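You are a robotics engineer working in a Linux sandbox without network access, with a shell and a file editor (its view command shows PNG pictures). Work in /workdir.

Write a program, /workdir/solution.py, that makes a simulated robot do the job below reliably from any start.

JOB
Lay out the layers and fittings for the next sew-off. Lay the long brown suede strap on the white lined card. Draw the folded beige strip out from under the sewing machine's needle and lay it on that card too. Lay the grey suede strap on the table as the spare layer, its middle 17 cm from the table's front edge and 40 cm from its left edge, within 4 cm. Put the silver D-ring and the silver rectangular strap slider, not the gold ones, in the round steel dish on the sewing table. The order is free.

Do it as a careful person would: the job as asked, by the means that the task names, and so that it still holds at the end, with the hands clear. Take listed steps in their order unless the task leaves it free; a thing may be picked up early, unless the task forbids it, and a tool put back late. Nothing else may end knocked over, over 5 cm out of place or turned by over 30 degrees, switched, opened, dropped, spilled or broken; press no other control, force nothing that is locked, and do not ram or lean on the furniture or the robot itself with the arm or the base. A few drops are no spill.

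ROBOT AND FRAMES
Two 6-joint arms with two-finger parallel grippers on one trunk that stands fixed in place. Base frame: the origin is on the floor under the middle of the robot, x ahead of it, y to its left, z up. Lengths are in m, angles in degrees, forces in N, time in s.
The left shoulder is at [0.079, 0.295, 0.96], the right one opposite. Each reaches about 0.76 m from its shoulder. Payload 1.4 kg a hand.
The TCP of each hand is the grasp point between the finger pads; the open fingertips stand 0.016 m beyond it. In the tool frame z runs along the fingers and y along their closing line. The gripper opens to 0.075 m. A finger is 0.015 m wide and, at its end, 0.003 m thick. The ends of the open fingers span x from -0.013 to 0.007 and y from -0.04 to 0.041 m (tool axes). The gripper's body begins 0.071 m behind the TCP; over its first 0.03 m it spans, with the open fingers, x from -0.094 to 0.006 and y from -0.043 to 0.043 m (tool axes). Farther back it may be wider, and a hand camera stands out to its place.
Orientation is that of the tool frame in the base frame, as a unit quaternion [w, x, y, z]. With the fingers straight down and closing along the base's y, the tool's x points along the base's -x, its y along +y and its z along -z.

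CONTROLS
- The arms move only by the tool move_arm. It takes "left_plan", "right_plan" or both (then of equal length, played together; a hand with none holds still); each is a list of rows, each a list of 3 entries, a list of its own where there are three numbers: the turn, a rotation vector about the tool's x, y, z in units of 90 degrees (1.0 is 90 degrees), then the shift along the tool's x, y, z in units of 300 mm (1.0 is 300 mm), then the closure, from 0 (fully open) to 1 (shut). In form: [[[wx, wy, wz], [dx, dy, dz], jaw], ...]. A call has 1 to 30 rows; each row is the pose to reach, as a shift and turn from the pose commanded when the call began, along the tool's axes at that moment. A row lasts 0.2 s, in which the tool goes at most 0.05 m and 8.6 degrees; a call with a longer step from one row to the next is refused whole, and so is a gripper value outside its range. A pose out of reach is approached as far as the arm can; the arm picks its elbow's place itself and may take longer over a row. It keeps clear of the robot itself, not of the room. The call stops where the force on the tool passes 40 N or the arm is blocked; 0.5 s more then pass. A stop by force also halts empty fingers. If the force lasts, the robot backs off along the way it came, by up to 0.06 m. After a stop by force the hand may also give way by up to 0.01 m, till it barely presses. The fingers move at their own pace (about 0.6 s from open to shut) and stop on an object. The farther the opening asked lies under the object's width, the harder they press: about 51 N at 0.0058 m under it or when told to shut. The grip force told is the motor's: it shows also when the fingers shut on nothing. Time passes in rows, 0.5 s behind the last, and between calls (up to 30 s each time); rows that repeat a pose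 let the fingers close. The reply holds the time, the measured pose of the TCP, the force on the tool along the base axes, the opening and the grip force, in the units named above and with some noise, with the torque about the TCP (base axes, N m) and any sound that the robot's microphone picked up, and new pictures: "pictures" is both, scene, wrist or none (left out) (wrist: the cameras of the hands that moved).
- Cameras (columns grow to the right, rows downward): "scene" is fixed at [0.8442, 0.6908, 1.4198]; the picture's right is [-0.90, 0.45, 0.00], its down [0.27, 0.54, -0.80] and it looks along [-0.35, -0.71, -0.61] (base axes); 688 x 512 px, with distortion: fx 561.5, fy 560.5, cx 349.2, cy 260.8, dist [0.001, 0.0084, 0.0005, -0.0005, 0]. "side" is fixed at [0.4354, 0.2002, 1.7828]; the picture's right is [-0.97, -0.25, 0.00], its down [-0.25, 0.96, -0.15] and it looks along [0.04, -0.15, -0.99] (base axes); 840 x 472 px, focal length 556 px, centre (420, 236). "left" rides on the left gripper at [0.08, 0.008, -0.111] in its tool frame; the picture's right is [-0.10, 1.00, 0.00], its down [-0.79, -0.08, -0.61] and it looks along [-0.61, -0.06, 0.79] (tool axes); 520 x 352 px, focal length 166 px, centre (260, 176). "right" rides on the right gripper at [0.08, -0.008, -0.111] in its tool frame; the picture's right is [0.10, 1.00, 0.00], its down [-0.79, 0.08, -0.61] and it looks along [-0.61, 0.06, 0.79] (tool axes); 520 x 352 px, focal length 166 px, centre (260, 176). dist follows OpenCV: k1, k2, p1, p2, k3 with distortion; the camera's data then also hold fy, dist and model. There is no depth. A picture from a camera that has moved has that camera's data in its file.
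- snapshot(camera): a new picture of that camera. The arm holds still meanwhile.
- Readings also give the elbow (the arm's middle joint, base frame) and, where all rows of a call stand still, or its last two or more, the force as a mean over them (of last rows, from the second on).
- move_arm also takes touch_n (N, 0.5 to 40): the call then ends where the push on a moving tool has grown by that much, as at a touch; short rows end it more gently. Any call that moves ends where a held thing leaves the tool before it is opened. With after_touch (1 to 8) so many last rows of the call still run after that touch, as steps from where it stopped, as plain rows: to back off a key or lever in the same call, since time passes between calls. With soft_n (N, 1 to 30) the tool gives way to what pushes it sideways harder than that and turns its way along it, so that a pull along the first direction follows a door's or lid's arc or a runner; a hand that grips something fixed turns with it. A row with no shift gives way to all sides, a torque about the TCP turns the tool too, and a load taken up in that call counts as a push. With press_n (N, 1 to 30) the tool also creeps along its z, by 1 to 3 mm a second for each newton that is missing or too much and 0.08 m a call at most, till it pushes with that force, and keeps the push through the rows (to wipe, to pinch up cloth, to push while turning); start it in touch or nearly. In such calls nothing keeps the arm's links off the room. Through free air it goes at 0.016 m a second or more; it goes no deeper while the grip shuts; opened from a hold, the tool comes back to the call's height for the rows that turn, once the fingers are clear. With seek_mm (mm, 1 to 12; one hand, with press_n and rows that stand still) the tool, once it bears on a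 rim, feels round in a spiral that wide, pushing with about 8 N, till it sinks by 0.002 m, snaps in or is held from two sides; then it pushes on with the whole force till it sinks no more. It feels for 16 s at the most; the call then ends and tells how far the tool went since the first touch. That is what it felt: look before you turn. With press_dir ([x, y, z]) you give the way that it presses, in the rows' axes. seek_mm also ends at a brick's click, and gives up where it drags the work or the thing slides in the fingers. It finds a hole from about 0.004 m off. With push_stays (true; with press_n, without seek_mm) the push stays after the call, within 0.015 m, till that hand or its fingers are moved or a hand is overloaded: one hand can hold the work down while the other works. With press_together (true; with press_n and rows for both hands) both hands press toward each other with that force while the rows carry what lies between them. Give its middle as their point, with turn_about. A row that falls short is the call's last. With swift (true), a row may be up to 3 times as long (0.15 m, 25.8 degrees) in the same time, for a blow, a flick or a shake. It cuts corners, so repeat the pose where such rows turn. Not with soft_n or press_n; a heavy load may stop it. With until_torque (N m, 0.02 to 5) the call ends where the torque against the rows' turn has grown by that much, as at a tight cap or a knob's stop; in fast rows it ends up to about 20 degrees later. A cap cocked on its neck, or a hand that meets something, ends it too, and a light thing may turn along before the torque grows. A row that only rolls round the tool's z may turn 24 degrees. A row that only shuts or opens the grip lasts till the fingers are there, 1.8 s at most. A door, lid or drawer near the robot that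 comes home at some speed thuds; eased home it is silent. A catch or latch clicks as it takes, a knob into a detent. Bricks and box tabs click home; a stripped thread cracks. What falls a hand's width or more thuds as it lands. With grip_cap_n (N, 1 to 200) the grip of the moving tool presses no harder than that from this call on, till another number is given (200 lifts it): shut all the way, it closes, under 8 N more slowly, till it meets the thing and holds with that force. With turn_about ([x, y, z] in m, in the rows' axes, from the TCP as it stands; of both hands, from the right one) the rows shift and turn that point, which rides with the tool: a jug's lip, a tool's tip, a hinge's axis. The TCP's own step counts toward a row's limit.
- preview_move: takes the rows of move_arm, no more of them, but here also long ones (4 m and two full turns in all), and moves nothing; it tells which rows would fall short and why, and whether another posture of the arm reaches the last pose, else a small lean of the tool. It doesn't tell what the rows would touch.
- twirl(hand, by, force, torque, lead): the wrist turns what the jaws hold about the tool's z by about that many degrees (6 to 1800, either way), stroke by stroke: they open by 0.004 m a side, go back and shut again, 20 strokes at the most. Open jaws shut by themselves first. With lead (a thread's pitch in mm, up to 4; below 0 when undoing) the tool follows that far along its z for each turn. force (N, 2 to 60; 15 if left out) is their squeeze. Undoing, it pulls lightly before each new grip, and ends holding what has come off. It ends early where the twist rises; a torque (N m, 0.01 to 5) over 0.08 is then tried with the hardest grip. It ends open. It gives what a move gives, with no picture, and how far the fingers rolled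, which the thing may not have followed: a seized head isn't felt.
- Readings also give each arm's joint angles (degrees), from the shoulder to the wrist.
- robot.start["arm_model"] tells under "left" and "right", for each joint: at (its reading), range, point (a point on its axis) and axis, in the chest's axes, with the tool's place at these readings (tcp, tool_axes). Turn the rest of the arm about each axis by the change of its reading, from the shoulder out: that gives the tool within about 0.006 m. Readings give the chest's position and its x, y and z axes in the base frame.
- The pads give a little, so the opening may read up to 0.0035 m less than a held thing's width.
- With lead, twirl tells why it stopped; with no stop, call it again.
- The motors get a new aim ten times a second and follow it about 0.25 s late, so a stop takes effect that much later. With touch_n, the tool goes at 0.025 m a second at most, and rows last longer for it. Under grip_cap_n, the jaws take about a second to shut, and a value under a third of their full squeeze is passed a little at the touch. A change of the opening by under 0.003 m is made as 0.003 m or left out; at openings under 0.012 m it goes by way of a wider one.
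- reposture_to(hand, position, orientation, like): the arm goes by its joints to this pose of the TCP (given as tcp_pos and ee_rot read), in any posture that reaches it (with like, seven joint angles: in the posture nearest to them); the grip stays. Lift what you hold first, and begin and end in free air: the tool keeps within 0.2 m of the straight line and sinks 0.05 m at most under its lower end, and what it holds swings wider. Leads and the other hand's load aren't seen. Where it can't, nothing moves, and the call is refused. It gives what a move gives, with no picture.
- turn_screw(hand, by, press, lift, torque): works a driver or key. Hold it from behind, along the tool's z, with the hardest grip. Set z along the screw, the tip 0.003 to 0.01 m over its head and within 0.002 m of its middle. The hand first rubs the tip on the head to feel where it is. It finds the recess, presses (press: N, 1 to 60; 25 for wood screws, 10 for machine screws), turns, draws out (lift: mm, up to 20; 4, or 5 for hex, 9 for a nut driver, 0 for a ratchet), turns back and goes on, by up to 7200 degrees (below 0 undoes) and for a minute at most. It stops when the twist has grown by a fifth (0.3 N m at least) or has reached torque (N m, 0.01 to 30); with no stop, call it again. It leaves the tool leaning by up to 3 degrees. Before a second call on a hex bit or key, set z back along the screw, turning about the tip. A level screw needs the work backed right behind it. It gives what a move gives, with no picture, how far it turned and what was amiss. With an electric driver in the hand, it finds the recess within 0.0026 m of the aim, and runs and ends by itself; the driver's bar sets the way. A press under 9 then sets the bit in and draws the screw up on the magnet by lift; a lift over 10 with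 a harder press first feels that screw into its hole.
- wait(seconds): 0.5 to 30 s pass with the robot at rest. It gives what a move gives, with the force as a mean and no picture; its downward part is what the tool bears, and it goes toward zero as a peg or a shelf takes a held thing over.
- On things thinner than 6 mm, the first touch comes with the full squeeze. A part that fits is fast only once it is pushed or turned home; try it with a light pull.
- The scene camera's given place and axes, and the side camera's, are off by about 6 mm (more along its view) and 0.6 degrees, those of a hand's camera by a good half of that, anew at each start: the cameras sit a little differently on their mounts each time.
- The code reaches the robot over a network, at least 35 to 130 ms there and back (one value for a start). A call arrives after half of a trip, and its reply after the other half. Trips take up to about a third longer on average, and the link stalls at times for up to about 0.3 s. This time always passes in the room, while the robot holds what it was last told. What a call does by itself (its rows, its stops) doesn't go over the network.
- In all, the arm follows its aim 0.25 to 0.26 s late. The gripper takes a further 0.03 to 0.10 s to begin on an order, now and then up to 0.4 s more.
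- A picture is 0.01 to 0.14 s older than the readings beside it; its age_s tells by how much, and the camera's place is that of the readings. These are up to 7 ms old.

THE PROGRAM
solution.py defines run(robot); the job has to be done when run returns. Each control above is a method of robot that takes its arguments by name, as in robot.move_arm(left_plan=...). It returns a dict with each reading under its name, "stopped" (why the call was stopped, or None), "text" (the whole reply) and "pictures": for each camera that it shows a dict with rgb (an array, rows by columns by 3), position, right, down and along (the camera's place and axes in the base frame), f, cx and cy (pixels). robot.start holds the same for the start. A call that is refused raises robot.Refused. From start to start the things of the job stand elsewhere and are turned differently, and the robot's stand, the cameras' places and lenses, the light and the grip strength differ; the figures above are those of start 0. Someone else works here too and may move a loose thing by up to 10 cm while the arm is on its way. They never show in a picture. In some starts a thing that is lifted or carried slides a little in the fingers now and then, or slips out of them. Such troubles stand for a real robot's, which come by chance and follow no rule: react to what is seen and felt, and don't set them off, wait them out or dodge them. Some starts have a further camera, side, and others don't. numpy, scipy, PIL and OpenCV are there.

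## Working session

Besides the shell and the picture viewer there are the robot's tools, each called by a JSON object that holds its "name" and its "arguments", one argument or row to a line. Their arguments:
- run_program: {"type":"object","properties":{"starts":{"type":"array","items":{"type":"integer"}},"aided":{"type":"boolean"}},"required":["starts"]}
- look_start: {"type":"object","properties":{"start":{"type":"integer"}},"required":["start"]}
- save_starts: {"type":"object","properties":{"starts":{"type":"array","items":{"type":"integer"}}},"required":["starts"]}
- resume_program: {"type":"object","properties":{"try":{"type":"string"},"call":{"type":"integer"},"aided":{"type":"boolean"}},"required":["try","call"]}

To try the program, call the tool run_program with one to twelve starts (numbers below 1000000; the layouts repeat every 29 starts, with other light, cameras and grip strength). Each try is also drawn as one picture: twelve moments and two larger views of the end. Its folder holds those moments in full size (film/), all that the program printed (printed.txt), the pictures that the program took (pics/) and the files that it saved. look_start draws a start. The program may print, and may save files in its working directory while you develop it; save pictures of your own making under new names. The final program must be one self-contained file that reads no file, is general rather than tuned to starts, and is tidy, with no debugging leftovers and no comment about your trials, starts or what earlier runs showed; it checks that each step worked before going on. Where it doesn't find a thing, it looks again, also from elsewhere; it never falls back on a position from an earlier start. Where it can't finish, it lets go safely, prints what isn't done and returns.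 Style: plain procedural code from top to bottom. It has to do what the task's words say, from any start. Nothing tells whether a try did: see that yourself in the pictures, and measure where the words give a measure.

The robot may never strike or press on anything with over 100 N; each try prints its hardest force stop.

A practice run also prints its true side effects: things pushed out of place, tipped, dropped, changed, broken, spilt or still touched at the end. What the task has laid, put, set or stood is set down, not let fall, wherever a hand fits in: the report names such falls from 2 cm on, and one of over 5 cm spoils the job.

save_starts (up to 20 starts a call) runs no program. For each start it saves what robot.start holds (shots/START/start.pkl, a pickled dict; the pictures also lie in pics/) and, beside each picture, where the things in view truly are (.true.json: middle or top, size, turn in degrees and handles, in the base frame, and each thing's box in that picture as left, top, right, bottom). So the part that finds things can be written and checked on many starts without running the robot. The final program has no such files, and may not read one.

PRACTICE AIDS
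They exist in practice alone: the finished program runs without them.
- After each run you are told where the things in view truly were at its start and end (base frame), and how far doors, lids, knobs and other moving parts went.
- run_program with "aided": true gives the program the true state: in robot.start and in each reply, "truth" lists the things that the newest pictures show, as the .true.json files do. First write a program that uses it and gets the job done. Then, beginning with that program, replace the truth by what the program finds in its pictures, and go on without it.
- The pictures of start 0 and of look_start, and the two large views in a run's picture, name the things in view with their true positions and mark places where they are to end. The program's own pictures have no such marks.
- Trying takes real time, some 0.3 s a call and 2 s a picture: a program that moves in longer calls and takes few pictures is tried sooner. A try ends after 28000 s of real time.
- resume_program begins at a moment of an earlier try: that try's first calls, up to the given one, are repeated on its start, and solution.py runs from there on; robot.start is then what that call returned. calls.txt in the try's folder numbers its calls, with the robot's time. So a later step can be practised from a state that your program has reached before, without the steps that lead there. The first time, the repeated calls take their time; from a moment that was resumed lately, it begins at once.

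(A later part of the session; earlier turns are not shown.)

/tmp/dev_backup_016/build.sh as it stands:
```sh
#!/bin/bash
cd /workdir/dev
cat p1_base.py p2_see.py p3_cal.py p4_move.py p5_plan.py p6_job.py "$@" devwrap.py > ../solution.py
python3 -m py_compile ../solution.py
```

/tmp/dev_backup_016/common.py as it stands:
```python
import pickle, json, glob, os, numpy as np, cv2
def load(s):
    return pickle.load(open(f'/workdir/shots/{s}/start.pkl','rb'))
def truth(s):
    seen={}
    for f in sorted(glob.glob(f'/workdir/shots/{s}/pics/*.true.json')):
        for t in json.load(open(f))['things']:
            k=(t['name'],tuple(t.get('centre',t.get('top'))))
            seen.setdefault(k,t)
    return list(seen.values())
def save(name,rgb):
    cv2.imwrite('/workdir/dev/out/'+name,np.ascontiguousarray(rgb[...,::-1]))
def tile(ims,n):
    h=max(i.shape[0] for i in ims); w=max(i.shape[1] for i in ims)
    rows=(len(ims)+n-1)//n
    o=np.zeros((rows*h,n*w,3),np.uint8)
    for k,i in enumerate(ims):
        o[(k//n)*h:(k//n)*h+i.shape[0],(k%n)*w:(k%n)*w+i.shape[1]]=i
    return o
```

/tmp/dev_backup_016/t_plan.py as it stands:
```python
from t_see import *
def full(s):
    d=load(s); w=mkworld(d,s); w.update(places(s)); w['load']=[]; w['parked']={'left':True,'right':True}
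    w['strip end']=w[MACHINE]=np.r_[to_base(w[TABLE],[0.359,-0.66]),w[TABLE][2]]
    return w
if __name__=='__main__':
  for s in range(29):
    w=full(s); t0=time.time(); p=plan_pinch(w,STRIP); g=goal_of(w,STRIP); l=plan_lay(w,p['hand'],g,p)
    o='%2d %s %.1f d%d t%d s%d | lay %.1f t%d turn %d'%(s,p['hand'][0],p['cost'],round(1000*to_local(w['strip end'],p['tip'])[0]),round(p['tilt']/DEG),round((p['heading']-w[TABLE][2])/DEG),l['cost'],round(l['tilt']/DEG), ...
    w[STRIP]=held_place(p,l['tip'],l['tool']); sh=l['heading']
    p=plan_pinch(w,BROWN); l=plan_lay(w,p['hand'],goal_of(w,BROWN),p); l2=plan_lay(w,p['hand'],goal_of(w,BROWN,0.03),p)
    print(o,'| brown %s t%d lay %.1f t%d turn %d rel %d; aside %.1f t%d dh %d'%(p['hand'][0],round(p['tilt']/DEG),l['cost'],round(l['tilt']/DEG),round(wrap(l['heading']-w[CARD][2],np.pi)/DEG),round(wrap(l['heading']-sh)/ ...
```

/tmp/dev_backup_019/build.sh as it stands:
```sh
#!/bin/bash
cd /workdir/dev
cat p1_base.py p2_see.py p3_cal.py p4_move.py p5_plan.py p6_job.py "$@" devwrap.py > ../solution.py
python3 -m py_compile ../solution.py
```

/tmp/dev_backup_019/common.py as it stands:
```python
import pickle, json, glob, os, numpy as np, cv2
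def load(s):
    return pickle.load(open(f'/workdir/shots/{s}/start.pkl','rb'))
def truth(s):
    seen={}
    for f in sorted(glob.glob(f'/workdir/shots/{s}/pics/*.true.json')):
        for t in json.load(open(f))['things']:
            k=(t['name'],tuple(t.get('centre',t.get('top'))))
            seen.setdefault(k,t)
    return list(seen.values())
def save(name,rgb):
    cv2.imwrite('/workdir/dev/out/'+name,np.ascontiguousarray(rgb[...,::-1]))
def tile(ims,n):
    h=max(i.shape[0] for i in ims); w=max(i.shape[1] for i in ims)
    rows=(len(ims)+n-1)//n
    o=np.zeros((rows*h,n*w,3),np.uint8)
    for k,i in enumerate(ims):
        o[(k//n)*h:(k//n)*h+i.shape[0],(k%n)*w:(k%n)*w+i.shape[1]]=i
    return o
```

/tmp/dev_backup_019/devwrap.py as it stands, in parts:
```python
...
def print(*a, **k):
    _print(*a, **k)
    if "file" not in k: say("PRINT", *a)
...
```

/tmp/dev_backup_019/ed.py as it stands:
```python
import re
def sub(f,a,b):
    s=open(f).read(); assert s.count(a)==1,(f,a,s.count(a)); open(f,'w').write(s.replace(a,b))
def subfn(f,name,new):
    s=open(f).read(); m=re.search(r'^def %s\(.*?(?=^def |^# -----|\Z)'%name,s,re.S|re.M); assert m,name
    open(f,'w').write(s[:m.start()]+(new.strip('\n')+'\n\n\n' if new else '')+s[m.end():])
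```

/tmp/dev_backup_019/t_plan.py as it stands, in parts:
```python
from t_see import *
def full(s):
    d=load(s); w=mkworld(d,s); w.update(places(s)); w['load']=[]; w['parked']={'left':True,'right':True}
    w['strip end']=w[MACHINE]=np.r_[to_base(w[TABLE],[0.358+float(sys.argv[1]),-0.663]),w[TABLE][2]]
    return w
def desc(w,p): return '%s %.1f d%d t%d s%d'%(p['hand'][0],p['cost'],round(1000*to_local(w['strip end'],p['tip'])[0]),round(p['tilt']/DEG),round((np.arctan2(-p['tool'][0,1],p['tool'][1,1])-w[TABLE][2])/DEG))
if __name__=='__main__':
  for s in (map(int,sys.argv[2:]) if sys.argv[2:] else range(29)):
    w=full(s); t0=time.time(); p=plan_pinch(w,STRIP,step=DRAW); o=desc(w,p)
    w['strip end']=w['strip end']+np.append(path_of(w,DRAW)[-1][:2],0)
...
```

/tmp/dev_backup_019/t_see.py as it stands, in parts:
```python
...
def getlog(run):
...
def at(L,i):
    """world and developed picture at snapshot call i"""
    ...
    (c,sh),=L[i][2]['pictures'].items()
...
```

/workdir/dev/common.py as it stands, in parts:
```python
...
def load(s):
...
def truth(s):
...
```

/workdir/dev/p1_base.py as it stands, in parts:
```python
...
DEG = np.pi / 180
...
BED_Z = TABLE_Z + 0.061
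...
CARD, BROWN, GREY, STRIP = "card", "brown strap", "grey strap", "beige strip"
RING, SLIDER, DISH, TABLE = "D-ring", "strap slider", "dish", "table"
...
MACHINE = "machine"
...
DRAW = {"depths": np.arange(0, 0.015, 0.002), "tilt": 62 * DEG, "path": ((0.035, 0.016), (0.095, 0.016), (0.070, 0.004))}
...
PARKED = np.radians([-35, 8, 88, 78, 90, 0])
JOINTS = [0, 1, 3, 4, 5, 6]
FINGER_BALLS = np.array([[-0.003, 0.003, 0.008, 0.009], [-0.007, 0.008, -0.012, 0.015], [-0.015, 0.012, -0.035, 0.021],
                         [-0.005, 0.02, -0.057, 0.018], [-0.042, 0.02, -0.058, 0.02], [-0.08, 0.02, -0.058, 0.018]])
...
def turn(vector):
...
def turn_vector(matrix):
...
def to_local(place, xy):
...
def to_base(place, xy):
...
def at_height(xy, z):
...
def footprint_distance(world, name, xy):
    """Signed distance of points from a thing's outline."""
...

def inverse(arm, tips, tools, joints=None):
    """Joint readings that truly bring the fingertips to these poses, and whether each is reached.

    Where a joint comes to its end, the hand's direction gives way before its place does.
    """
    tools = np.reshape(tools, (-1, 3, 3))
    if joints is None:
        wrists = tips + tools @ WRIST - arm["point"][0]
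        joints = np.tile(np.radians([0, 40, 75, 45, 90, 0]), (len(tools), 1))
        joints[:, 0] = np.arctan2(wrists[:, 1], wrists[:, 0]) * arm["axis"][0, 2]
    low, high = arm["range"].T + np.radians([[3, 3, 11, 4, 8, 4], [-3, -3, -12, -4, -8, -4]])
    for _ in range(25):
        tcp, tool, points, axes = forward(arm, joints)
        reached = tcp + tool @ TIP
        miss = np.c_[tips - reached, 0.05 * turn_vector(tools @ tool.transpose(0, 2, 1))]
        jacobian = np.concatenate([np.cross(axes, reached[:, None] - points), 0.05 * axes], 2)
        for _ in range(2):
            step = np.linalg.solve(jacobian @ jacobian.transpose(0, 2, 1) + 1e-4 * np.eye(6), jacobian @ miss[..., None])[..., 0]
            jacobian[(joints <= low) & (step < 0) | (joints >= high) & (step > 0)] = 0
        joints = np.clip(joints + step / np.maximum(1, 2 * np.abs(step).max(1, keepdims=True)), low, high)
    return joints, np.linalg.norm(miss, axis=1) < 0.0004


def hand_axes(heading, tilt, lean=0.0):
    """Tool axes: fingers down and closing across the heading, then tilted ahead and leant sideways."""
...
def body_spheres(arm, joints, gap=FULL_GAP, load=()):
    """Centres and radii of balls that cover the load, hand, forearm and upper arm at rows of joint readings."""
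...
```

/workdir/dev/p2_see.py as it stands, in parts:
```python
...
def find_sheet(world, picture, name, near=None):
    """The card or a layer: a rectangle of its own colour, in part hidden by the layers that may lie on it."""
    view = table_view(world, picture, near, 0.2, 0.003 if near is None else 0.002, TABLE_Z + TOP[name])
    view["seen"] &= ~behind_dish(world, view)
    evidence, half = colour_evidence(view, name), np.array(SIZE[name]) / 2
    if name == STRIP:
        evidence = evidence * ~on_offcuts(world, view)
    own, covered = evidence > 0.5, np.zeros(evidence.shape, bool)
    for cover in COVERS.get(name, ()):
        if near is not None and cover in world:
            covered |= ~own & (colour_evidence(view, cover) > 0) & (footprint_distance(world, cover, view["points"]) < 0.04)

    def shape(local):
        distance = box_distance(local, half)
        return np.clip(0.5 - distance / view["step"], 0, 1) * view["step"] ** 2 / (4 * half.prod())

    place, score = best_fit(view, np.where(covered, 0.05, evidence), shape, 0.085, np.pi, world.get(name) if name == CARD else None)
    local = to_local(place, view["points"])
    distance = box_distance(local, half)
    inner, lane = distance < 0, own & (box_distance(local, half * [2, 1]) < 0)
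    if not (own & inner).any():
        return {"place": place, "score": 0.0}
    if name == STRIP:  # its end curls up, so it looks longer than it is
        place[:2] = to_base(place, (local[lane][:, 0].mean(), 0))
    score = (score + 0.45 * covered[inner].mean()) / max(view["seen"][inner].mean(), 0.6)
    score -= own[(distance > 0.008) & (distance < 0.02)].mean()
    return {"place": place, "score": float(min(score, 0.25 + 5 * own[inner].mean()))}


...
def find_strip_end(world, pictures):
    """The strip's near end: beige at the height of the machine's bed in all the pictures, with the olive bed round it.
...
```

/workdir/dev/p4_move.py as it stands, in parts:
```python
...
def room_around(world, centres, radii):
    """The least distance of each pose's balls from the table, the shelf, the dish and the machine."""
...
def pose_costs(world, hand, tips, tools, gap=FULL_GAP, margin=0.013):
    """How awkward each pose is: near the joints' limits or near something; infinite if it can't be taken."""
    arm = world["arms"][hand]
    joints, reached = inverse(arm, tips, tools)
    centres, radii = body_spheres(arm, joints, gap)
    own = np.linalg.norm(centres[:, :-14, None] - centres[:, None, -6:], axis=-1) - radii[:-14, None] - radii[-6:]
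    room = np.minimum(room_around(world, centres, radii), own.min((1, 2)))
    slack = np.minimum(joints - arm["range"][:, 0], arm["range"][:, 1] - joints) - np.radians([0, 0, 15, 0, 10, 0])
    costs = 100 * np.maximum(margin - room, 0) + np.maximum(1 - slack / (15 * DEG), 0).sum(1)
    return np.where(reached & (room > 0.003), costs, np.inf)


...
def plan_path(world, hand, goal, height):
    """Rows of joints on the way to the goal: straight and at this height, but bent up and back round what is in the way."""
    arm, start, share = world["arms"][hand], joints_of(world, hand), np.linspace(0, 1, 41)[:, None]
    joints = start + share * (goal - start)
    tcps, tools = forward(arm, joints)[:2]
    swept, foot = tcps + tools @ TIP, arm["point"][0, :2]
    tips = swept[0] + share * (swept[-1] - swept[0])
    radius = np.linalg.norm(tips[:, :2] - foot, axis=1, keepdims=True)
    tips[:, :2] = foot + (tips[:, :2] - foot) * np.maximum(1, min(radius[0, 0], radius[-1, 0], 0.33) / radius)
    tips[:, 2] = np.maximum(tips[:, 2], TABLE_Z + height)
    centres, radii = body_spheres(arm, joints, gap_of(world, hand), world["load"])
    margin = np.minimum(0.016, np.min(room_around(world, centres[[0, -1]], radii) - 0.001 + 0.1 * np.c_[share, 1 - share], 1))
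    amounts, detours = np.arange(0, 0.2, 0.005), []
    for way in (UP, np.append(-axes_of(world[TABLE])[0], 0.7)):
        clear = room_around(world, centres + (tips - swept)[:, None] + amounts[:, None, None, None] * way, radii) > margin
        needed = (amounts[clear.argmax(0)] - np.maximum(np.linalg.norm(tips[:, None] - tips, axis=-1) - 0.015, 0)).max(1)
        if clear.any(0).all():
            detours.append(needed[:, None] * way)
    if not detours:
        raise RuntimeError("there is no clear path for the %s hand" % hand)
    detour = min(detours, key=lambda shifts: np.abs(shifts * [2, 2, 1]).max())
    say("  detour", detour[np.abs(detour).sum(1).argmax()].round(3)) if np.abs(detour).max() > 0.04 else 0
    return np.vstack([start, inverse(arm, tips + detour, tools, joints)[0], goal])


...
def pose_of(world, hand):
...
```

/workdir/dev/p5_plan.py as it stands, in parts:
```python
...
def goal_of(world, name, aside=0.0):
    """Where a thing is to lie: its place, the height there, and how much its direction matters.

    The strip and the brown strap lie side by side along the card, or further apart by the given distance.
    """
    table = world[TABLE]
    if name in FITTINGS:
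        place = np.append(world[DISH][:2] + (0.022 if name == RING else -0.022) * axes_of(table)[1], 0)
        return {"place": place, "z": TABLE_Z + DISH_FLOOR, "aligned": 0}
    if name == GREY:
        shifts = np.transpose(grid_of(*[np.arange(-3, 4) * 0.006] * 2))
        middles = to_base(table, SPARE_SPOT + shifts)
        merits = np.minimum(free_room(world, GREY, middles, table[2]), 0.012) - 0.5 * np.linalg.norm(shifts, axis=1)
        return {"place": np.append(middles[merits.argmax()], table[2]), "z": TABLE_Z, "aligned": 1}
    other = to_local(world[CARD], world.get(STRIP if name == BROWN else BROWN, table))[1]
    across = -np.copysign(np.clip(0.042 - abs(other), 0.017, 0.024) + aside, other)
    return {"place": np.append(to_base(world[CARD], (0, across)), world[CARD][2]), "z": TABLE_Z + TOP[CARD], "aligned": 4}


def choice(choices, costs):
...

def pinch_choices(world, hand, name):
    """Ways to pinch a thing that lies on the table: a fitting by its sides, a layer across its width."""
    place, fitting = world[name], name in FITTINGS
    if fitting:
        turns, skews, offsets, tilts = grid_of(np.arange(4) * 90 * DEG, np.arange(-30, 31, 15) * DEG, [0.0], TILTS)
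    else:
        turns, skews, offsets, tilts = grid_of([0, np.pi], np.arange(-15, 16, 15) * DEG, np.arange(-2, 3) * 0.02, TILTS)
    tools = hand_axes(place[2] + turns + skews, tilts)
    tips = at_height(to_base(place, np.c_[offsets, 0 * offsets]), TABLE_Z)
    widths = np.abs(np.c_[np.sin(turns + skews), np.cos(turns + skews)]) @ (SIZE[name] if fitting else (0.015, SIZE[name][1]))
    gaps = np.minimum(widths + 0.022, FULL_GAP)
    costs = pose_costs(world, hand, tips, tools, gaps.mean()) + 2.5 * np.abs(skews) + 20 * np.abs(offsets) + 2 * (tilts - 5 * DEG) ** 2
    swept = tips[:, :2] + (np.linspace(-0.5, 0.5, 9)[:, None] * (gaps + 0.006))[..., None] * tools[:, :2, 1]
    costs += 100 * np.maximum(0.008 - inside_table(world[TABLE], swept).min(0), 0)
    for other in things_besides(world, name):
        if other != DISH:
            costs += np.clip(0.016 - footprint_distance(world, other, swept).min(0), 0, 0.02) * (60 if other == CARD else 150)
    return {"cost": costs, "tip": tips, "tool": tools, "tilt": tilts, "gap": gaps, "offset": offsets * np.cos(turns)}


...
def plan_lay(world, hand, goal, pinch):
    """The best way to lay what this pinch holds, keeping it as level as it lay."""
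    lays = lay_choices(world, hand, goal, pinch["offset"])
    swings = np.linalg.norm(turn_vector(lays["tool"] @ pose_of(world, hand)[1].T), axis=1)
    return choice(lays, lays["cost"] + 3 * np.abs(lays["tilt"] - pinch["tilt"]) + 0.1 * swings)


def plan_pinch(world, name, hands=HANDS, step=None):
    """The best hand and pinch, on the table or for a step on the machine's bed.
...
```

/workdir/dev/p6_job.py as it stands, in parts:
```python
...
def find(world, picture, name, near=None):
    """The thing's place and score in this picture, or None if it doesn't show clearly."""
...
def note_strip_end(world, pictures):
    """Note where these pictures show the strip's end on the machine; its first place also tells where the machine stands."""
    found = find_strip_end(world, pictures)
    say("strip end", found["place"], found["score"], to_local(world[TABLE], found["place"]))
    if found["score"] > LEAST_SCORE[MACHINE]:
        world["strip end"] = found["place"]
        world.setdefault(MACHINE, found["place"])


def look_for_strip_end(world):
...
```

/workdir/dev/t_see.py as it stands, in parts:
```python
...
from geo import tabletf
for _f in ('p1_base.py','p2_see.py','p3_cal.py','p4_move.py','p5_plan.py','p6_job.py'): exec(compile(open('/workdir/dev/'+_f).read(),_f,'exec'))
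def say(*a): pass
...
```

```bash
cd /workdir/dev; python3 - <<'EOF'
from ed import *
sub('p1_base.py','def inverse(arm, tips, tools, joints=None):','def inverse(arm, tips, tools, joints=None, bend=0.0):')
sub('p1_base.py','''    Where a joint comes to its end, the hand's direction gives way before its place does.
''','''    Where a joint comes to its end, or the elbow to this least bend, the hand's direction gives way before its place does.
''')
sub('p1_base.py','''[-3, -3, -12, -4, -8, -4]])
''','''[-3, -3, -12, -4, -8, -4]])
    low[2] = max(low[2], bend)
''')
sub('p4_move.py','''    return np.vstack([start, inverse(arm, tips + detour, tools, joints)[0], goal])''',
'''    return np.vstack([start, inverse(arm, tips + detour, tools, joints, min(start[2], goal[2], STEADY_BEND))[0], goal])''')
sub('p1_base.py','''JOINTS = [0, 1, 3, 4, 5, 6]
''','''STEADY_BEND = 35 * DEG  # with a straighter elbow the arm sways and misjudges forces
JOINTS = [0, 1, 3, 4, 5, 6]
''')
sub('p4_move.py','''np.maximum(1 - slack / (15 * DEG), 0).sum(1)''','''np.maximum(1 - slack / np.radians([15, 15, 22, 15, 15, 15]), 0).sum(1)''')
sub('p5_plan.py','''def pinch_choices(world, hand, name):''','''def swings_to(world, hand, tools):
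    return np.linalg.norm(turn_vector(tools @ pose_of(world, hand)[1].T), axis=1)


def pinch_choices(world, hand, name):''')
sub('p5_plan.py','''    swept = tips[:, :2] + (np''','''    costs += 0.05 * swings_to(world, hand, tools)
    swept = tips[:, :2] + (np''')
sub('p5_plan.py','''    swings = np.linalg.norm(turn_vector(lays["tool"] @ pose_of(world, hand)[1].T), axis=1)
    return choice(lays, lays["cost"] + 3 * np.abs(lays["tilt"] - pinch["tilt"]) + 0.1 * swings)''','''    return choice(lays, lays["cost"] + 3 * np.abs(lays["tilt"] - pinch["tilt"]) + 0.1 * swings_to(world, hand, lays["tool"]))''')
sub('p2_see.py','''        if near is not None and cover in world:
''','''        if near is not None and cover in world and CARD in world and footprint_distance(world, CARD, world[cover]) < 0.03:
''')
sub('p6_job.py','''    """Note where these pictures show the strip's end on the machine; its first place also tells where the machine stands."""
    found = find_strip_end(world, pictures)
''','''    """Note where these pictures show the strip's end on the machine; its first place also tells where the machine stands.

    A fixed camera may be dazzled or have the machine in its way, so each is also left out in turn.
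    """
    finds = [find_strip_end(world, [picture for picture in pictures if picture["name"] != camera])
             for camera in (None, *world["camera errors"])]
    found = max(finds, key=lambda find: find["score"])
''')
EOF
python3 score.py 023; cat score.py; cat t_plan.py; grep -h -A14 "===== brown" ../runs/023_start174/say.txt ../runs/023_start193/say.txt | cut -c1-140
```

```text
023_start174 bro: strip -1,-12 card 2/0° | gre: strip -1,-14 brown -3,31 card 2/0° | end: strip -1,-14 brown -3,31 card 2/0°
023_start178 bro: strip 4,19 card 4/0° | gre: strip 6,28 brown 21,-23 card 2/4° | end: strip 6,28 brown 21,-23 card 2/4°
023_start180 bro: strip -1,17 card 2/-1° | gre: strip -4,18 brown 4,-24 card 2/-1° | end: strip -4,18 brown 4,-24 card 2/-1°
023_start183 bro: strip -6,-17 card 4/0° | gre: strip -5,-22 brown -5,24 card 4/0° | end: strip -5,-22 brown -5,24 card 4/0°
023_start187 bro: strip -10,-19 card 3/0° | gre: strip -11,-23 brown -4,22 card 4/0° | end: strip -11,-23 brown -4,22 card 4/0°
023_start191 bro: strip -1,-15 card 1/4° | gre: strip -5,-19 brown -3,26 card 2/4° | end: strip -5,-19 brown -3,26 card 2/4°
023_start193 bro: strip 14,-9 card 5/0° | gre: strip -9,-22 brown -7,32 card 5/0° | end: strip -9,-22 brown -7,32 card 5/0°
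023_start198 bro: strip -327,21 card 0/1° | gre: strip -327,21 brown 5,15 card 0/1° | end: strip -327,21 brown 5,15 card 0/1°
# score.py NNN : truth over time in aided runs
from t_see import *
import re
def state(tr,old):
    o=dict(old)
    for t in tr:
        n={'job card':CARD,'D-ring':RING,'strap slider':SLIDER,'fittings dish':DISH,'folded suede strip':STRIP}.get(t['name'])
        if t['name']=='suede strap':
            n=min((BROWN,GREY),key=lambda k:0) if False else None
            n=t.get('id') or None
        if n in (CARD,RING,SLIDER,DISH): o[n]=np.array([*t['centre'][:2],t.get('yaw',0)*DEG])
        elif n==STRIP: o[n]=np.array(t['centre'])
    return o
for run in sorted(glob.glob('/workdir/runs/'+sys.argv[1]+'*')):
    L=pickle.load(open(run+'/log.pkl','rb')); T=open(run+'/say.txt').read()
    marks=[(int(a),b) for a,b in re.findall(r'(\d+) ===== (.*)',T)]+[(len(L),'end')]
    S={}; out=[]; c0=None; straps=[]
    for i,l in enumerate(L):
        tr=l[2].get('truth') or []
        S=state(tr,S)
        st=[t for t in tr if t['name']=='suede strap']
        if len(st)==2: straps=st
        if c0 is None and CARD in S: c0=S[CARD]
        for a,b in marks:
            if a==i+1 and b in ('brown strap','grey strap','end') and STRIP in S:
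                br=min(straps,key=lambda t:np.linalg.norm(np.array(t['centre'][:2])-S[CARD][:2]))
                f=lambda p:'%d,%d'%tuple((to_local(S[CARD],p)*1000).round())
                out.append('%s: strip %s%s card %d/%d°'%(b[:3],f(S[STRIP]),'' if b=='brown strap' else ' brown '+f(br['centre']),np.linalg.norm((S[CARD]-c0)[:2])*1000,wrap(S[CARD][2]-c0[2])/DEG))
    print(run[14:],' | '.join(out))
from t_see import *
def full(s):
    d=load(s); w=mkworld(d,s); w.update(places(s)); w['load']=[]; w['bed level']=BED_Z+0.005; w['parked']={'left':True,'right':True}
    w['strip end']=w[MACHINE]=np.r_[to_base(w[TABLE],[0.358+float(sys.argv[1]),-0.663]),w[TABLE][2]]
    return w
def desc(w,p): return '%s %.1f d%d t%d s%d'%(p['hand'][0],p['cost'],round(1000*to_local(w['strip end'],p['tip'])[0]),round(p['tilt']/DEG),round((np.arctan2(-p['tool'][0,1],p['tool'][1,1])-w[TABLE][2])/DEG))
if __name__=='__main__':
  for s in (map(int,sys.argv[2:]) if sys.argv[2:] else range(29)):
    w=full(s); t0=time.time(); p=plan_pinch(w,STRIP,step=DRAW); o=desc(w,p)
    w['strip end']=w['strip end']+np.append(path_of(w,DRAW)[-1][:2],0)
    p=plan_pinch(w,STRIP,[p['hand']],LIFT); l=plan_lay(w,p['hand'],goal_of(w,STRIP),p)
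    print('%2d'%s,o,'|',desc(w,p),'| lay %.1f t%d turn %d'%(l['cost'],round(l['tilt']/DEG),round(wrap(l['heading']-w[CARD][2],np.pi)/DEG)),'%.0fs'%(time.time()-t0))
164 ===== brown strap
164 pinch brown strap left cost 0.1 tilt 14 offset 0.000
167   find left brown strap (array([0.502, 0.206, 0.078]), 0.91)
167 pinch brown strap left cost 0.1 tilt 14 offset 0.000
175 touch [ 0.0022 -0.0004  0.0058] 2 0.013
176 gap 0.0027 51.5 [ 0.0041 -0.0013  0.0056]
178   find side card (array([ 0.556,  0.089, -0.026]), 0.66)
179 lay cost 0.0 tilt 14 heading -1
182   find left card (array([ 0.556,  0.089, -0.026]), 0.27)
183   find side card (array([ 0.556,  0.089, -0.026]), 0.0)
184   find scene card (array([ 0.556,  0.089, -0.026]), 0.16)
192 touch [ 0.0001 -0.001   0.0059] 2 0.01
194 release 0.0027 [-0.0005 -0.0002  0.0126]
198   find scene brown strap (array([ 0.552,  0.113, -0.053]), 0.88)
198   find scene card (array([ 0.556,  0.089, -0.026]), 0.36)
--
210 ===== brown strap
210 pinch brown strap left cost 0.1 tilt 14 offset 0.000
213   find left brown strap (array([0.496, 0.263, 0.076]), 0.94)
213 pinch brown strap left cost 0.1 tilt 14 offset 0.000
221 touch [-0.0005 -0.0003  0.0011] 1 0.008
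222 gap 0.0067 6.9 [ 0.0085 -0.0019  0.0017]
224   find side card (array([ 0.432, -0.097,  2.929]), 0.48)
225 lay cost 0.0 tilt 14 heading 347
228   find left card (array([ 0.432, -0.097,  2.929]), 0.23)
229   find side card (array([ 0.432, -0.097,  2.929]), 0.0)
230   find scene card (array([ 0.432, -0.097,  2.929]), 0.13)
236 touch [ 0.0015 -0.0016  0.0064] 2 0.004
237 release 0.0065 [ 0.0039 -0.0022  0.0134]
241   find scene brown strap (array([ 0.431, -0.075,  2.772]), 0.99)
241   find scene card (array([ 0.432, -0.097,  2.929]), 0.36)
```

```bash
cd /workdir/dev; python3 - <<'EOF'
from ed import *
sub('p5_plan.py','np.clip(0.042 - abs(other), 0.017, 0.024)','np.clip(0.040 - abs(other), 0.017, 0.021)')
EOF
(python3 t_plan.py 0.004 $(seq 0 14) > /tmp/a.txt &  python3 t_plan.py 0.004 $(seq 15 28) > /tmp/b.txt; wait); cat /tmp/a.txt /tmp/b.txt
```

```text
 0 r 0.4 d14 t62 s-10 | r 0.2 d34 t42 s0 | lay 0.2 t40 turn 0 5s
 1 r 0.4 d12 t64 s0 | r 0.9 d34 t42 s0 | lay 1.0 t40 turn -10 5s
 2 r 0.7 d12 t66 s5 | r 1.1 d34 t54 s0 | lay 0.8 t40 turn 0 6s
 3 l 0.1 d12 t64 s0 | l 0.5 d34 t44 s-5 | lay 0.3 t40 turn 0 5s
 4 l 3.2 d10 t68 s-15 | l 1.9 d34 t60 s-5 | lay 1.2 t40 turn 0 6s
 5 r 0.1 d12 t64 s0 | r 0.1 d34 t44 s0 | lay 0.1 t45 turn 0 4s
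 6 l 1.0 d14 t66 s-15 | l 1.5 d34 t56 s-5 | lay 0.9 t40 turn 0 6s
 7 l 0.4 d12 t64 s0 | l 0.7 d34 t40 s0 | lay 0.8 t35 turn 0 6s
 8 r 0.1 d12 t64 s0 | r 0.3 d34 t40 s0 | lay 0.4 t40 turn 0 7s
 9 l 0.1 d12 t64 s0 | l 0.1 d34 t40 s0 | lay 0.1 t40 turn 0 6s
10 r 0.1 d12 t64 s0 | r 0.1 d34 t44 s0 | lay 0.1 t45 turn 0 6s
11 r 0.1 d12 t64 s0 | r 0.1 d34 t44 s0 | lay 0.1 t45 turn 0 6s
12 l 0.1 d12 t64 s0 | l 0.7 d34 t48 s-5 | lay 0.6 t40 turn 0 6s
13 r 2.9 d8 t68 s10 | r 1.8 d34 t60 s5 | lay 1.1 t40 turn 0 6s
14 r 0.7 d12 t66 s5 | r 1.1 d34 t54 s0 | lay 0.8 t40 turn 0 6s
15 r 0.1 d12 t64 s0 | r 0.1 d34 t40 s0 | lay 0.1 t40 turn 0 6s
16 r 0.1 d12 t64 s0 | r 0.4 d34 t48 s0 | lay 0.2 t45 turn 0 6s
17 r 2.4 d12 t66 s5 | r 2.8 d34 t54 s0 | lay 2.5 t45 turn 20 7s
18 l 0.1 d12 t64 s0 | l 0.5 d34 t48 s-5 | lay 0.2 t45 turn 0 5s
19 l 0.1 d12 t64 s0 | l 0.5 d34 t48 s-5 | lay 0.2 t45 turn 0 4s
20 l 0.1 d12 t64 s0 | l 0.5 d34 t44 s-5 | lay 0.3 t40 turn 0 5s
21 r 0.7 d12 t66 s5 | r 0.8 d34 t54 s0 | lay 0.6 t45 turn 0 4s
22 r 0.1 d12 t64 s0 | r 0.2 d34 t42 s0 | lay 0.3 t40 turn 0 6s
23 l 0.3 d14 t62 s-5 | l 0.5 d34 t48 s-5 | lay 0.3 t45 turn 0 6s
24 r 0.7 d12 t66 s5 | r 0.8 d34 t54 s0 | lay 0.6 t45 turn 0 6s
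25 l 0.3 d14 t62 s-5 | l 0.7 d34 t48 s-5 | lay 0.5 t40 turn 0 6s
26 l 1.0 d14 t66 s-15 | l 1.5 d34 t56 s-5 | lay 1.0 t40 turn 0 6s
27 r 0.1 d12 t64 s0 | r 0.2 d34 t42 s0 | lay 0.2 t40 turn 0 4s
28 r 0.1 d12 t64 s0 | r 0.2 d34 t42 s0 | lay 0.3 t40 turn 0 6s
```

```bash
cd /workdir/dev; sed -i 's/np.radians(\[15, 15, 22, 15, 15, 15\])/np.radians([15, 15, 15, 15, 15, 15])/' p4_move.py; (python3 t_plan.py 0.004 1 2 4 6 12 > /tmp/a.txt &  python3 t_plan.py 0.004 13 17 21 25 > /tmp/b.txt; wait); cat /tmp/a.txt /tmp/b.txt;  sed -i 's/np.radians(\[15, 15, 15, 15, 15, 15\])/np.radians([15, 15, 22, 15, 15, 15])/' p4_move.py; grep -H "pinch beige" ../runs/023*/say.txt | cut -c9-
```

```text
 1 r 0.1 d12 t64 s0 | r 0.9 d34 t42 s0 | lay 1.0 t40 turn -10 6s
 2 r 0.5 d10 t66 s0 | r 1.0 d34 t52 s0 | lay 0.7 t40 turn 0 4s
 4 l 3.2 d8 t68 s-15 | l 1.8 d30 t60 s0 | lay 1.2 t40 turn 0 4s
 6 l 0.7 d14 t66 s-10 | l 1.4 d34 t54 s-5 | lay 0.8 t40 turn 0 4s
12 l 0.1 d12 t64 s0 | l 0.6 d34 t48 s0 | lay 0.6 t40 turn 0 4s
13 r 2.8 d10 t68 s15 | r 1.6 d34 t58 s5 | lay 1.0 t40 turn 0 4s
17 r 2.2 d10 t66 s0 | r 2.7 d34 t52 s0 | lay 2.4 t45 turn 20 6s
21 r 0.5 d10 t66 s0 | r 0.8 d34 t52 s0 | lay 0.5 t45 turn 0 5s
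25 l 0.3 d14 t62 s-5 | l 0.6 d34 t48 s0 | lay 0.5 t40 turn 0 4s
023_start174/say.txt:111 pinch beige strip right cost 0.4 tilt 62 offset -0.049
023_start174/say.txt:135 pinch beige strip right cost 0.2 tilt 41 offset -0.029
023_start178/say.txt:108 pinch beige strip left cost 3.8 tilt 67 offset -0.057
023_start178/say.txt:126 pinch beige strip left cost 1.8 tilt 59 offset -0.029
023_start180/say.txt:110 pinch beige strip right cost 1.1 tilt 64 offset -0.051
023_start180/say.txt:129 pinch beige strip right cost 1.5 tilt 40 offset -0.033
023_start183/say.txt:135 pinch beige strip right cost 0.1 tilt 64 offset -0.051
023_start183/say.txt:152 pinch beige strip right cost 0.1 tilt 40 offset -0.029
023_start187/say.txt:112 pinch beige strip right cost 5.2 tilt 67 offset -0.061
023_start187/say.txt:130 pinch beige strip right cost 2.0 tilt 59 offset -0.029
023_start191/say.txt:111 pinch beige strip right cost 2.6 tilt 66 offset -0.053
023_start191/say.txt:127 pinch beige strip right cost 2.9 tilt 54 offset -0.029
023_start193/say.txt:158 pinch beige strip right cost 0.1 tilt 64 offset -0.051
023_start193/say.txt:176 pinch beige strip right cost 0.1 tilt 44 offset -0.029
023_start198/say.txt:159 pinch beige strip right cost 0.1 tilt 64 offset -0.051
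023_start198/say.txt:189 pinch beige strip right cost 0.1 tilt 64 offset -0.051
023_start198/say.txt:278 pinch beige strip left cost 3.0 tilt 5 offset 0.000
023_start198/say.txt:293 pinch beige strip left cost 3.0 tilt 5 offset 0.000
023_start198/say.txt:308 pinch beige strip left cost 3.0 tilt 5 offset 0.000
023_start198/say.txt:333 pinch beige strip left cost 3.0 tilt 10 offset 0.000
023_start198/say.txt:336 pinch beige strip left cost 3.0 tilt 10 offset 0.000
```

```bash
cd /workdir/dev; cat > t_reach.py <<'EOF'
from t_see import *
np.set_printoptions(suppress=True,linewidth=200,precision=1)
for run in sys.argv[1:]:
    L=getlog(run); i=[k for k,l in enumerate(L) if l[0]=='snapshot' and 'offcuts' in l[3]][0]
    w,_=at(L,i); w['bed level']=BED_Z+0.005; w['strip end']=w[MACHINE]
    p=plan_pinch(w,STRIP,step=DRAW); h=p['hand']; arm=w['arms'][h]
    print(run,h,p['cost'],p['offset']+0.063, to_local(w[TABLE],w[MACHINE]))
    for tilt in (64,66,68,70,72,74,76):
        o=[]
        for d in (0,0.006,0.012):
            sk=np.arange(-40,41,5)*DEG
            tips=at_height(to_base(w[MACHINE],np.c_[d+0*sk,0*sk]),w['bed level']); tools=hand_axes(w[MACHINE][2]+sk,tilt*DEG+0*sk)
            q,ok=inverse(arm,tips,tools); c,r=body_spheres(arm,q,0.062); room=room_around(w,c,r)
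            k=np.argmax(q[:,2]+ok-0.1*abs(sk))
            per=[(room_around(w,c[k:k+1,j:j+1],r[j:j+1])[0],j) for j in range(len(r))]
            o.append('ok%d sk%3d elbow %4.1f room %4.1f (%d)'%(ok[k],sk[k]/DEG,q[k,2]/DEG,room[k]*1000,min(per)[1]))
        print(tilt,' | '.join(o))
EOF
python3 t_reach.py 023_start187 023_start178 019_start158 009_start33 016_start120 016_start133 2>&1 | grep -v Warn
```

```text
023_start187 right 5.237708369401038 0.0020000000000000018 [ 0.4 -0.7]
64 ok0 sk-35 elbow 22.9 room -6.7 (21) | ok0 sk-29 elbow 24.4 room -9.9 (21) | ok0 sk-10 elbow 20.8 room -9.7 (21)
66 ok1 sk 25 elbow 16.8 room  0.7 (16) | ok0 sk-10 elbow 22.2 room -10.9 (21) | ok0 sk-29 elbow 21.4 room -9.0 (21)
68 ok1 sk 25 elbow 29.8 room  1.9 (16) | ok0 sk-14 elbow 20.5 room -15.9 (21) | ok0 sk  0 elbow 18.7 room -11.5 (21)
70 ok1 sk 25 elbow 36.2 room  0.7 (10) | ok1 sk 25 elbow 27.7 room -1.3 (16) | ok0 sk  0 elbow 18.4 room -14.0 (21)
72 ok1 sk 25 elbow 40.7 room -4.9 (10) | ok1 sk 25 elbow 34.3 room -4.9 (10) | ok1 sk 25 elbow 24.1 room -4.9 (10)
74 ok1 sk 25 elbow 44.1 room -10.4 (10) | ok1 sk 25 elbow 38.7 room -10.4 (10) | ok1 sk 25 elbow 31.5 room -10.4 (10)
76 ok1 sk 25 elbow 46.8 room -15.9 (10) | ok1 sk 25 elbow 41.9 room -15.9 (10) | ok1 sk 25 elbow 35.9 room -15.9 (10)
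023_start178 left 3.894328089939046 0.005999999999999998 [ 0.4 -0.7]
64 ok0 sk 35 elbow 24.3 room -10.3 (10) | ok0 sk 35 elbow 23.3 room -9.2 (10) | ok0 sk 20 elbow 25.9 room -12.8 (10)
66 ok1 sk-25 elbow 27.7 room 12.1 (21) | ok0 sk 35 elbow 23.6 room -13.0 (10) | ok0 sk 20 elbow 22.5 room -15.4 (10)
68 ok1 sk-20 elbow 35.0 room  6.4 (10) | ok1 sk-25 elbow 26.4 room  6.4 (21) | ok0 sk 35 elbow 21.6 room -13.6 (10)
70 ok1 sk-20 elbow 40.2 room  0.7 (10) | ok1 sk-20 elbow 33.7 room  0.7 (10) | ok1 sk-25 elbow 23.7 room  0.7 (21)
72 ok1 sk-20 elbow 44.2 room -4.9 (10) | ok1 sk-20 elbow 38.8 room -4.9 (10) | ok1 sk-20 elbow 31.8 room -4.9 (10)
74 ok1 sk-20 elbow 47.3 room -10.4 (10) | ok1 sk-20 elbow 42.5 room -10.4 (10) | ok1 sk-20 elbow 36.8 room -10.4 (10)
76 ok1 sk-20 elbow 49.8 room -15.9 (10) | ok1 sk-20 elbow 45.5 room -15.9 (10) | ok1 sk-20 elbow 40.4 room -15.9 (10)
019_start158 right 3.409595860057345 0.008 [ 0.4 -0.7]
64 ok1 sk 25 elbow 19.5 room -0.1 (16) | ok0 sk-29 elbow 24.9 room -12.1 (21) | ok0 sk-29 elbow 24.3 room -14.0 (21)
66 ok1 sk 25 elbow 31.6 room  0.6 (16) | ok1 sk 25 elbow 18.6 room -2.7 (16) | ok0 sk-29 elbow 24.5 room -16.8 (21)
68 ok1 sk 25 elbow 38.0 room  1.9 (16) | ok1 sk 25 elbow 30.7 room -2.4 (16) | ok1 sk 25 elbow 16.4 room -5.1 (16)
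70 ok1 sk 25 elbow 42.5 room  0.7 (10) | ok1 sk 25 elbow 36.9 room -1.3 (16) | ok1 sk 25 elbow 29.1 room -5.2 (16)
72 ok1 sk 20 elbow 45.6 room -4.9 (10) | ok1 sk 25 elbow 41.2 room -4.9 (10) | ok1 sk 25 elbow 35.2 room -4.9 (10)
74 ok1 sk 20 elbow 48.6 room -10.4 (10) | ok1 sk 20 elbow 44.2 room -10.4 (10) | ok1 sk 20 elbow 38.9 room -10.4 (21)
76 ok1 sk 20 elbow 51.0 room -15.9 (10) | ok1 sk 20 elbow 46.9 room -15.9 (10) | ok1 sk 20 elbow 42.2 room -15.9 (10)
009_start33 left 3.29811491009283 0.010000000000000002 [ 0.4 -0.7]
64 ok1 sk-25 elbow 18.9 room 17.2 (11) | ok0 sk 35 elbow 24.3 room -13.0 (10) | ok0 sk 29 elbow 24.9 room -14.1 (10)
66 ok1 sk-25 elbow 31.3 room 12.1 (21) | ok1 sk-25 elbow 17.9 room 11.7 (21) | ok0 sk 29 elbow 25.2 room -16.4 (10)
68 ok1 sk-20 elbow 37.3 room  6.4 (10) | ok1 sk-20 elbow 29.9 room  6.4 (10) | ok1 sk-20 elbow 15.5 room  5.3 (10)
70 ok1 sk-20 elbow 42.0 room  0.7 (10) | ok1 sk-20 elbow 36.2 room  0.7 (10) | ok1 sk-20 elbow 28.2 room  0.7 (10)
72 ok1 sk-20 elbow 45.6 room -4.9 (10) | ok1 sk-20 elbow 40.7 room -4.9 (10) | ok1 sk-20 elbow 34.5 room -4.9 (10)
74 ok1 sk-20 elbow 48.6 room -10.4 (10) | ok1 sk-20 elbow 44.1 room -10.4 (10) | ok1 sk-20 elbow 38.9 room -10.4 (10)
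76 ok1 sk-20 elbow 51.0 room -15.9 (10) | ok1 sk-20 elbow 46.9 room -15.9 (10) | ok1 sk-20 elbow 42.1 room -15.9 (10)
016_start120 left 2.911403217010177 0.010000000000000002 [ 0.4 -0.7]
64 ok1 sk-25 elbow 24.6 room 17.2 (11) | ok0 sk 35 elbow 24.0 room -12.4 (10) | ok0 sk 29 elbow 24.8 room -13.7 (10)
66 ok1 sk-20 elbow 33.7 room 12.1 (10) | ok1 sk-25 elbow 24.1 room 12.1 (21) | ok0 sk 29 elbow 25.0 room -16.5 (10)
68 ok1 sk-20 elbow 39.6 room  6.4 (10) | ok1 sk-20 elbow 33.1 room  6.4 (10) | ok1 sk-25 elbow 22.5 room  6.4 (21)
70 ok1 sk-20 elbow 44.0 room  0.7 (10) | ok1 sk-20 elbow 38.7 room  0.7 (10) | ok1 sk-20 elbow 31.8 room  0.7 (10)
72 ok1 sk-20 elbow 47.6 room -4.9 (10) | ok1 sk-20 elbow 42.9 room -4.9 (10) | ok1 sk-20 elbow 37.3 room -4.9 (10)
74 ok1 sk-20 elbow 50.4 room -10.4 (10) | ok1 sk-20 elbow 46.2 room -10.4 (10) | ok1 sk-20 elbow 41.3 room -10.4 (10)
76 ok1 sk-20 elbow 52.8 room -15.9 (10) | ok1 sk-20 elbow 48.8 room -15.9 (10) | ok1 sk-20 elbow 44.4 room -15.9 (10)
016_start133 right 2.713817482921921 0.010000000000000002 [ 0.4 -0.7]
64 ok1 sk 20 elbow 44.6 room  3.6 (16) | ok1 sk 20 elbow 39.1 room  0.2 (16) | ok1 sk 20 elbow 32.0 room -5.4 (16)
66 ok1 sk 20 elbow 48.9 room  5.1 (16) | ok1 sk 20 elbow 44.3 room  1.0 (16) | ok1 sk 20 elbow 38.7 room -1.9 (16)
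68 ok1 sk 20 elbow 52.5 room  6.4 (10) | ok1 sk 20 elbow 48.4 room  2.3 (16) | ok1 sk 20 elbow 43.6 room -1.5 (16)
70 ok1 sk 20 elbow 55.5 room  0.7 (10) | ok1 sk 20 elbow 51.7 room  0.7 (10) | ok1 sk 20 elbow 47.5 room -0.4 (16)
72 ok1 sk 20 elbow 58.1 room -4.9 (10) | ok1 sk 20 elbow 54.6 room -4.9 (10) | ok1 sk 20 elbow 50.6 room -4.9 (10)
74 ok1 sk 20 elbow 60.3 room -10.4 (10) | ok1 sk 20 elbow 56.9 room -10.4 (10) | ok1 sk 20 elbow 53.3 room -10.4 (10)
76 ok1 sk 20 elbow 62.2 room -15.9 (10) | ok1 sk 20 elbow 58.9 room -15.9 (10) | ok1 sk 20 elbow 55.4 room -15.9 (10)
```

```bash
cd /workdir/dev; python3 - <<'EOF'
from ed import *
sub('p4_move.py','''    costs = 100 * np.maximum(margin - room, 0) + np.maximum(1 - slack / np.radians([15, 15, 22, 15, 15, 15]), 0).sum(1)
    return np.where(reached & (room > 0.003), costs, np.inf)''','''    costs = np.maximum(1 - slack / np.radians([15, 15, 22, 15, 15, 15]), 0).sum(1)
    costs += 100 * np.maximum(margin - room, 0) + 200 * np.maximum(0.003 - room, 0)
    return np.where(reached & (room > -0.001), costs, np.inf)''')
EOF
sed -i 's/^    for tilt in (64.*/    print(p["tilt"]\/DEG,(np.arctan2(-p["tool"][0,1],p["tool"][1,1])-w[TABLE][2])\/DEG)\n    for tilt in ():/' t_reach.py; python3 t_reach.py 023_start187 023_start178 019_start158 009_start33 016_start120 016_start133 023_start191 2>&1 | grep -v Warn; ./build.sh
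```

```text
023_start187 right 5.105837120466072 0.008 [ 0.4 -0.7]
70.0 20.0
023_start178 left 3.894328089939046 0.005999999999999998 [ 0.4 -0.7]
67.99999999999999 -14.999999999999998
019_start158 right 3.409595860057345 0.008 [ 0.4 -0.7]
67.99999999999999 14.999999999999998
009_start33 left 3.29811491009283 0.010000000000000002 [ 0.4 -0.7]
67.99999999999999 -15.000000000000002
016_start120 left 2.911403217010177 0.010000000000000002 [ 0.4 -0.7]
67.99999999999999 -14.999999999999998
016_start133 right 2.713817482921921 0.010000000000000002 [ 0.4 -0.7]
66.0 5.0
023_start191 right 2.8602603926220387 0.010000000000000002 [ 0.4 -0.7]
66.0 4.999999999999999
```

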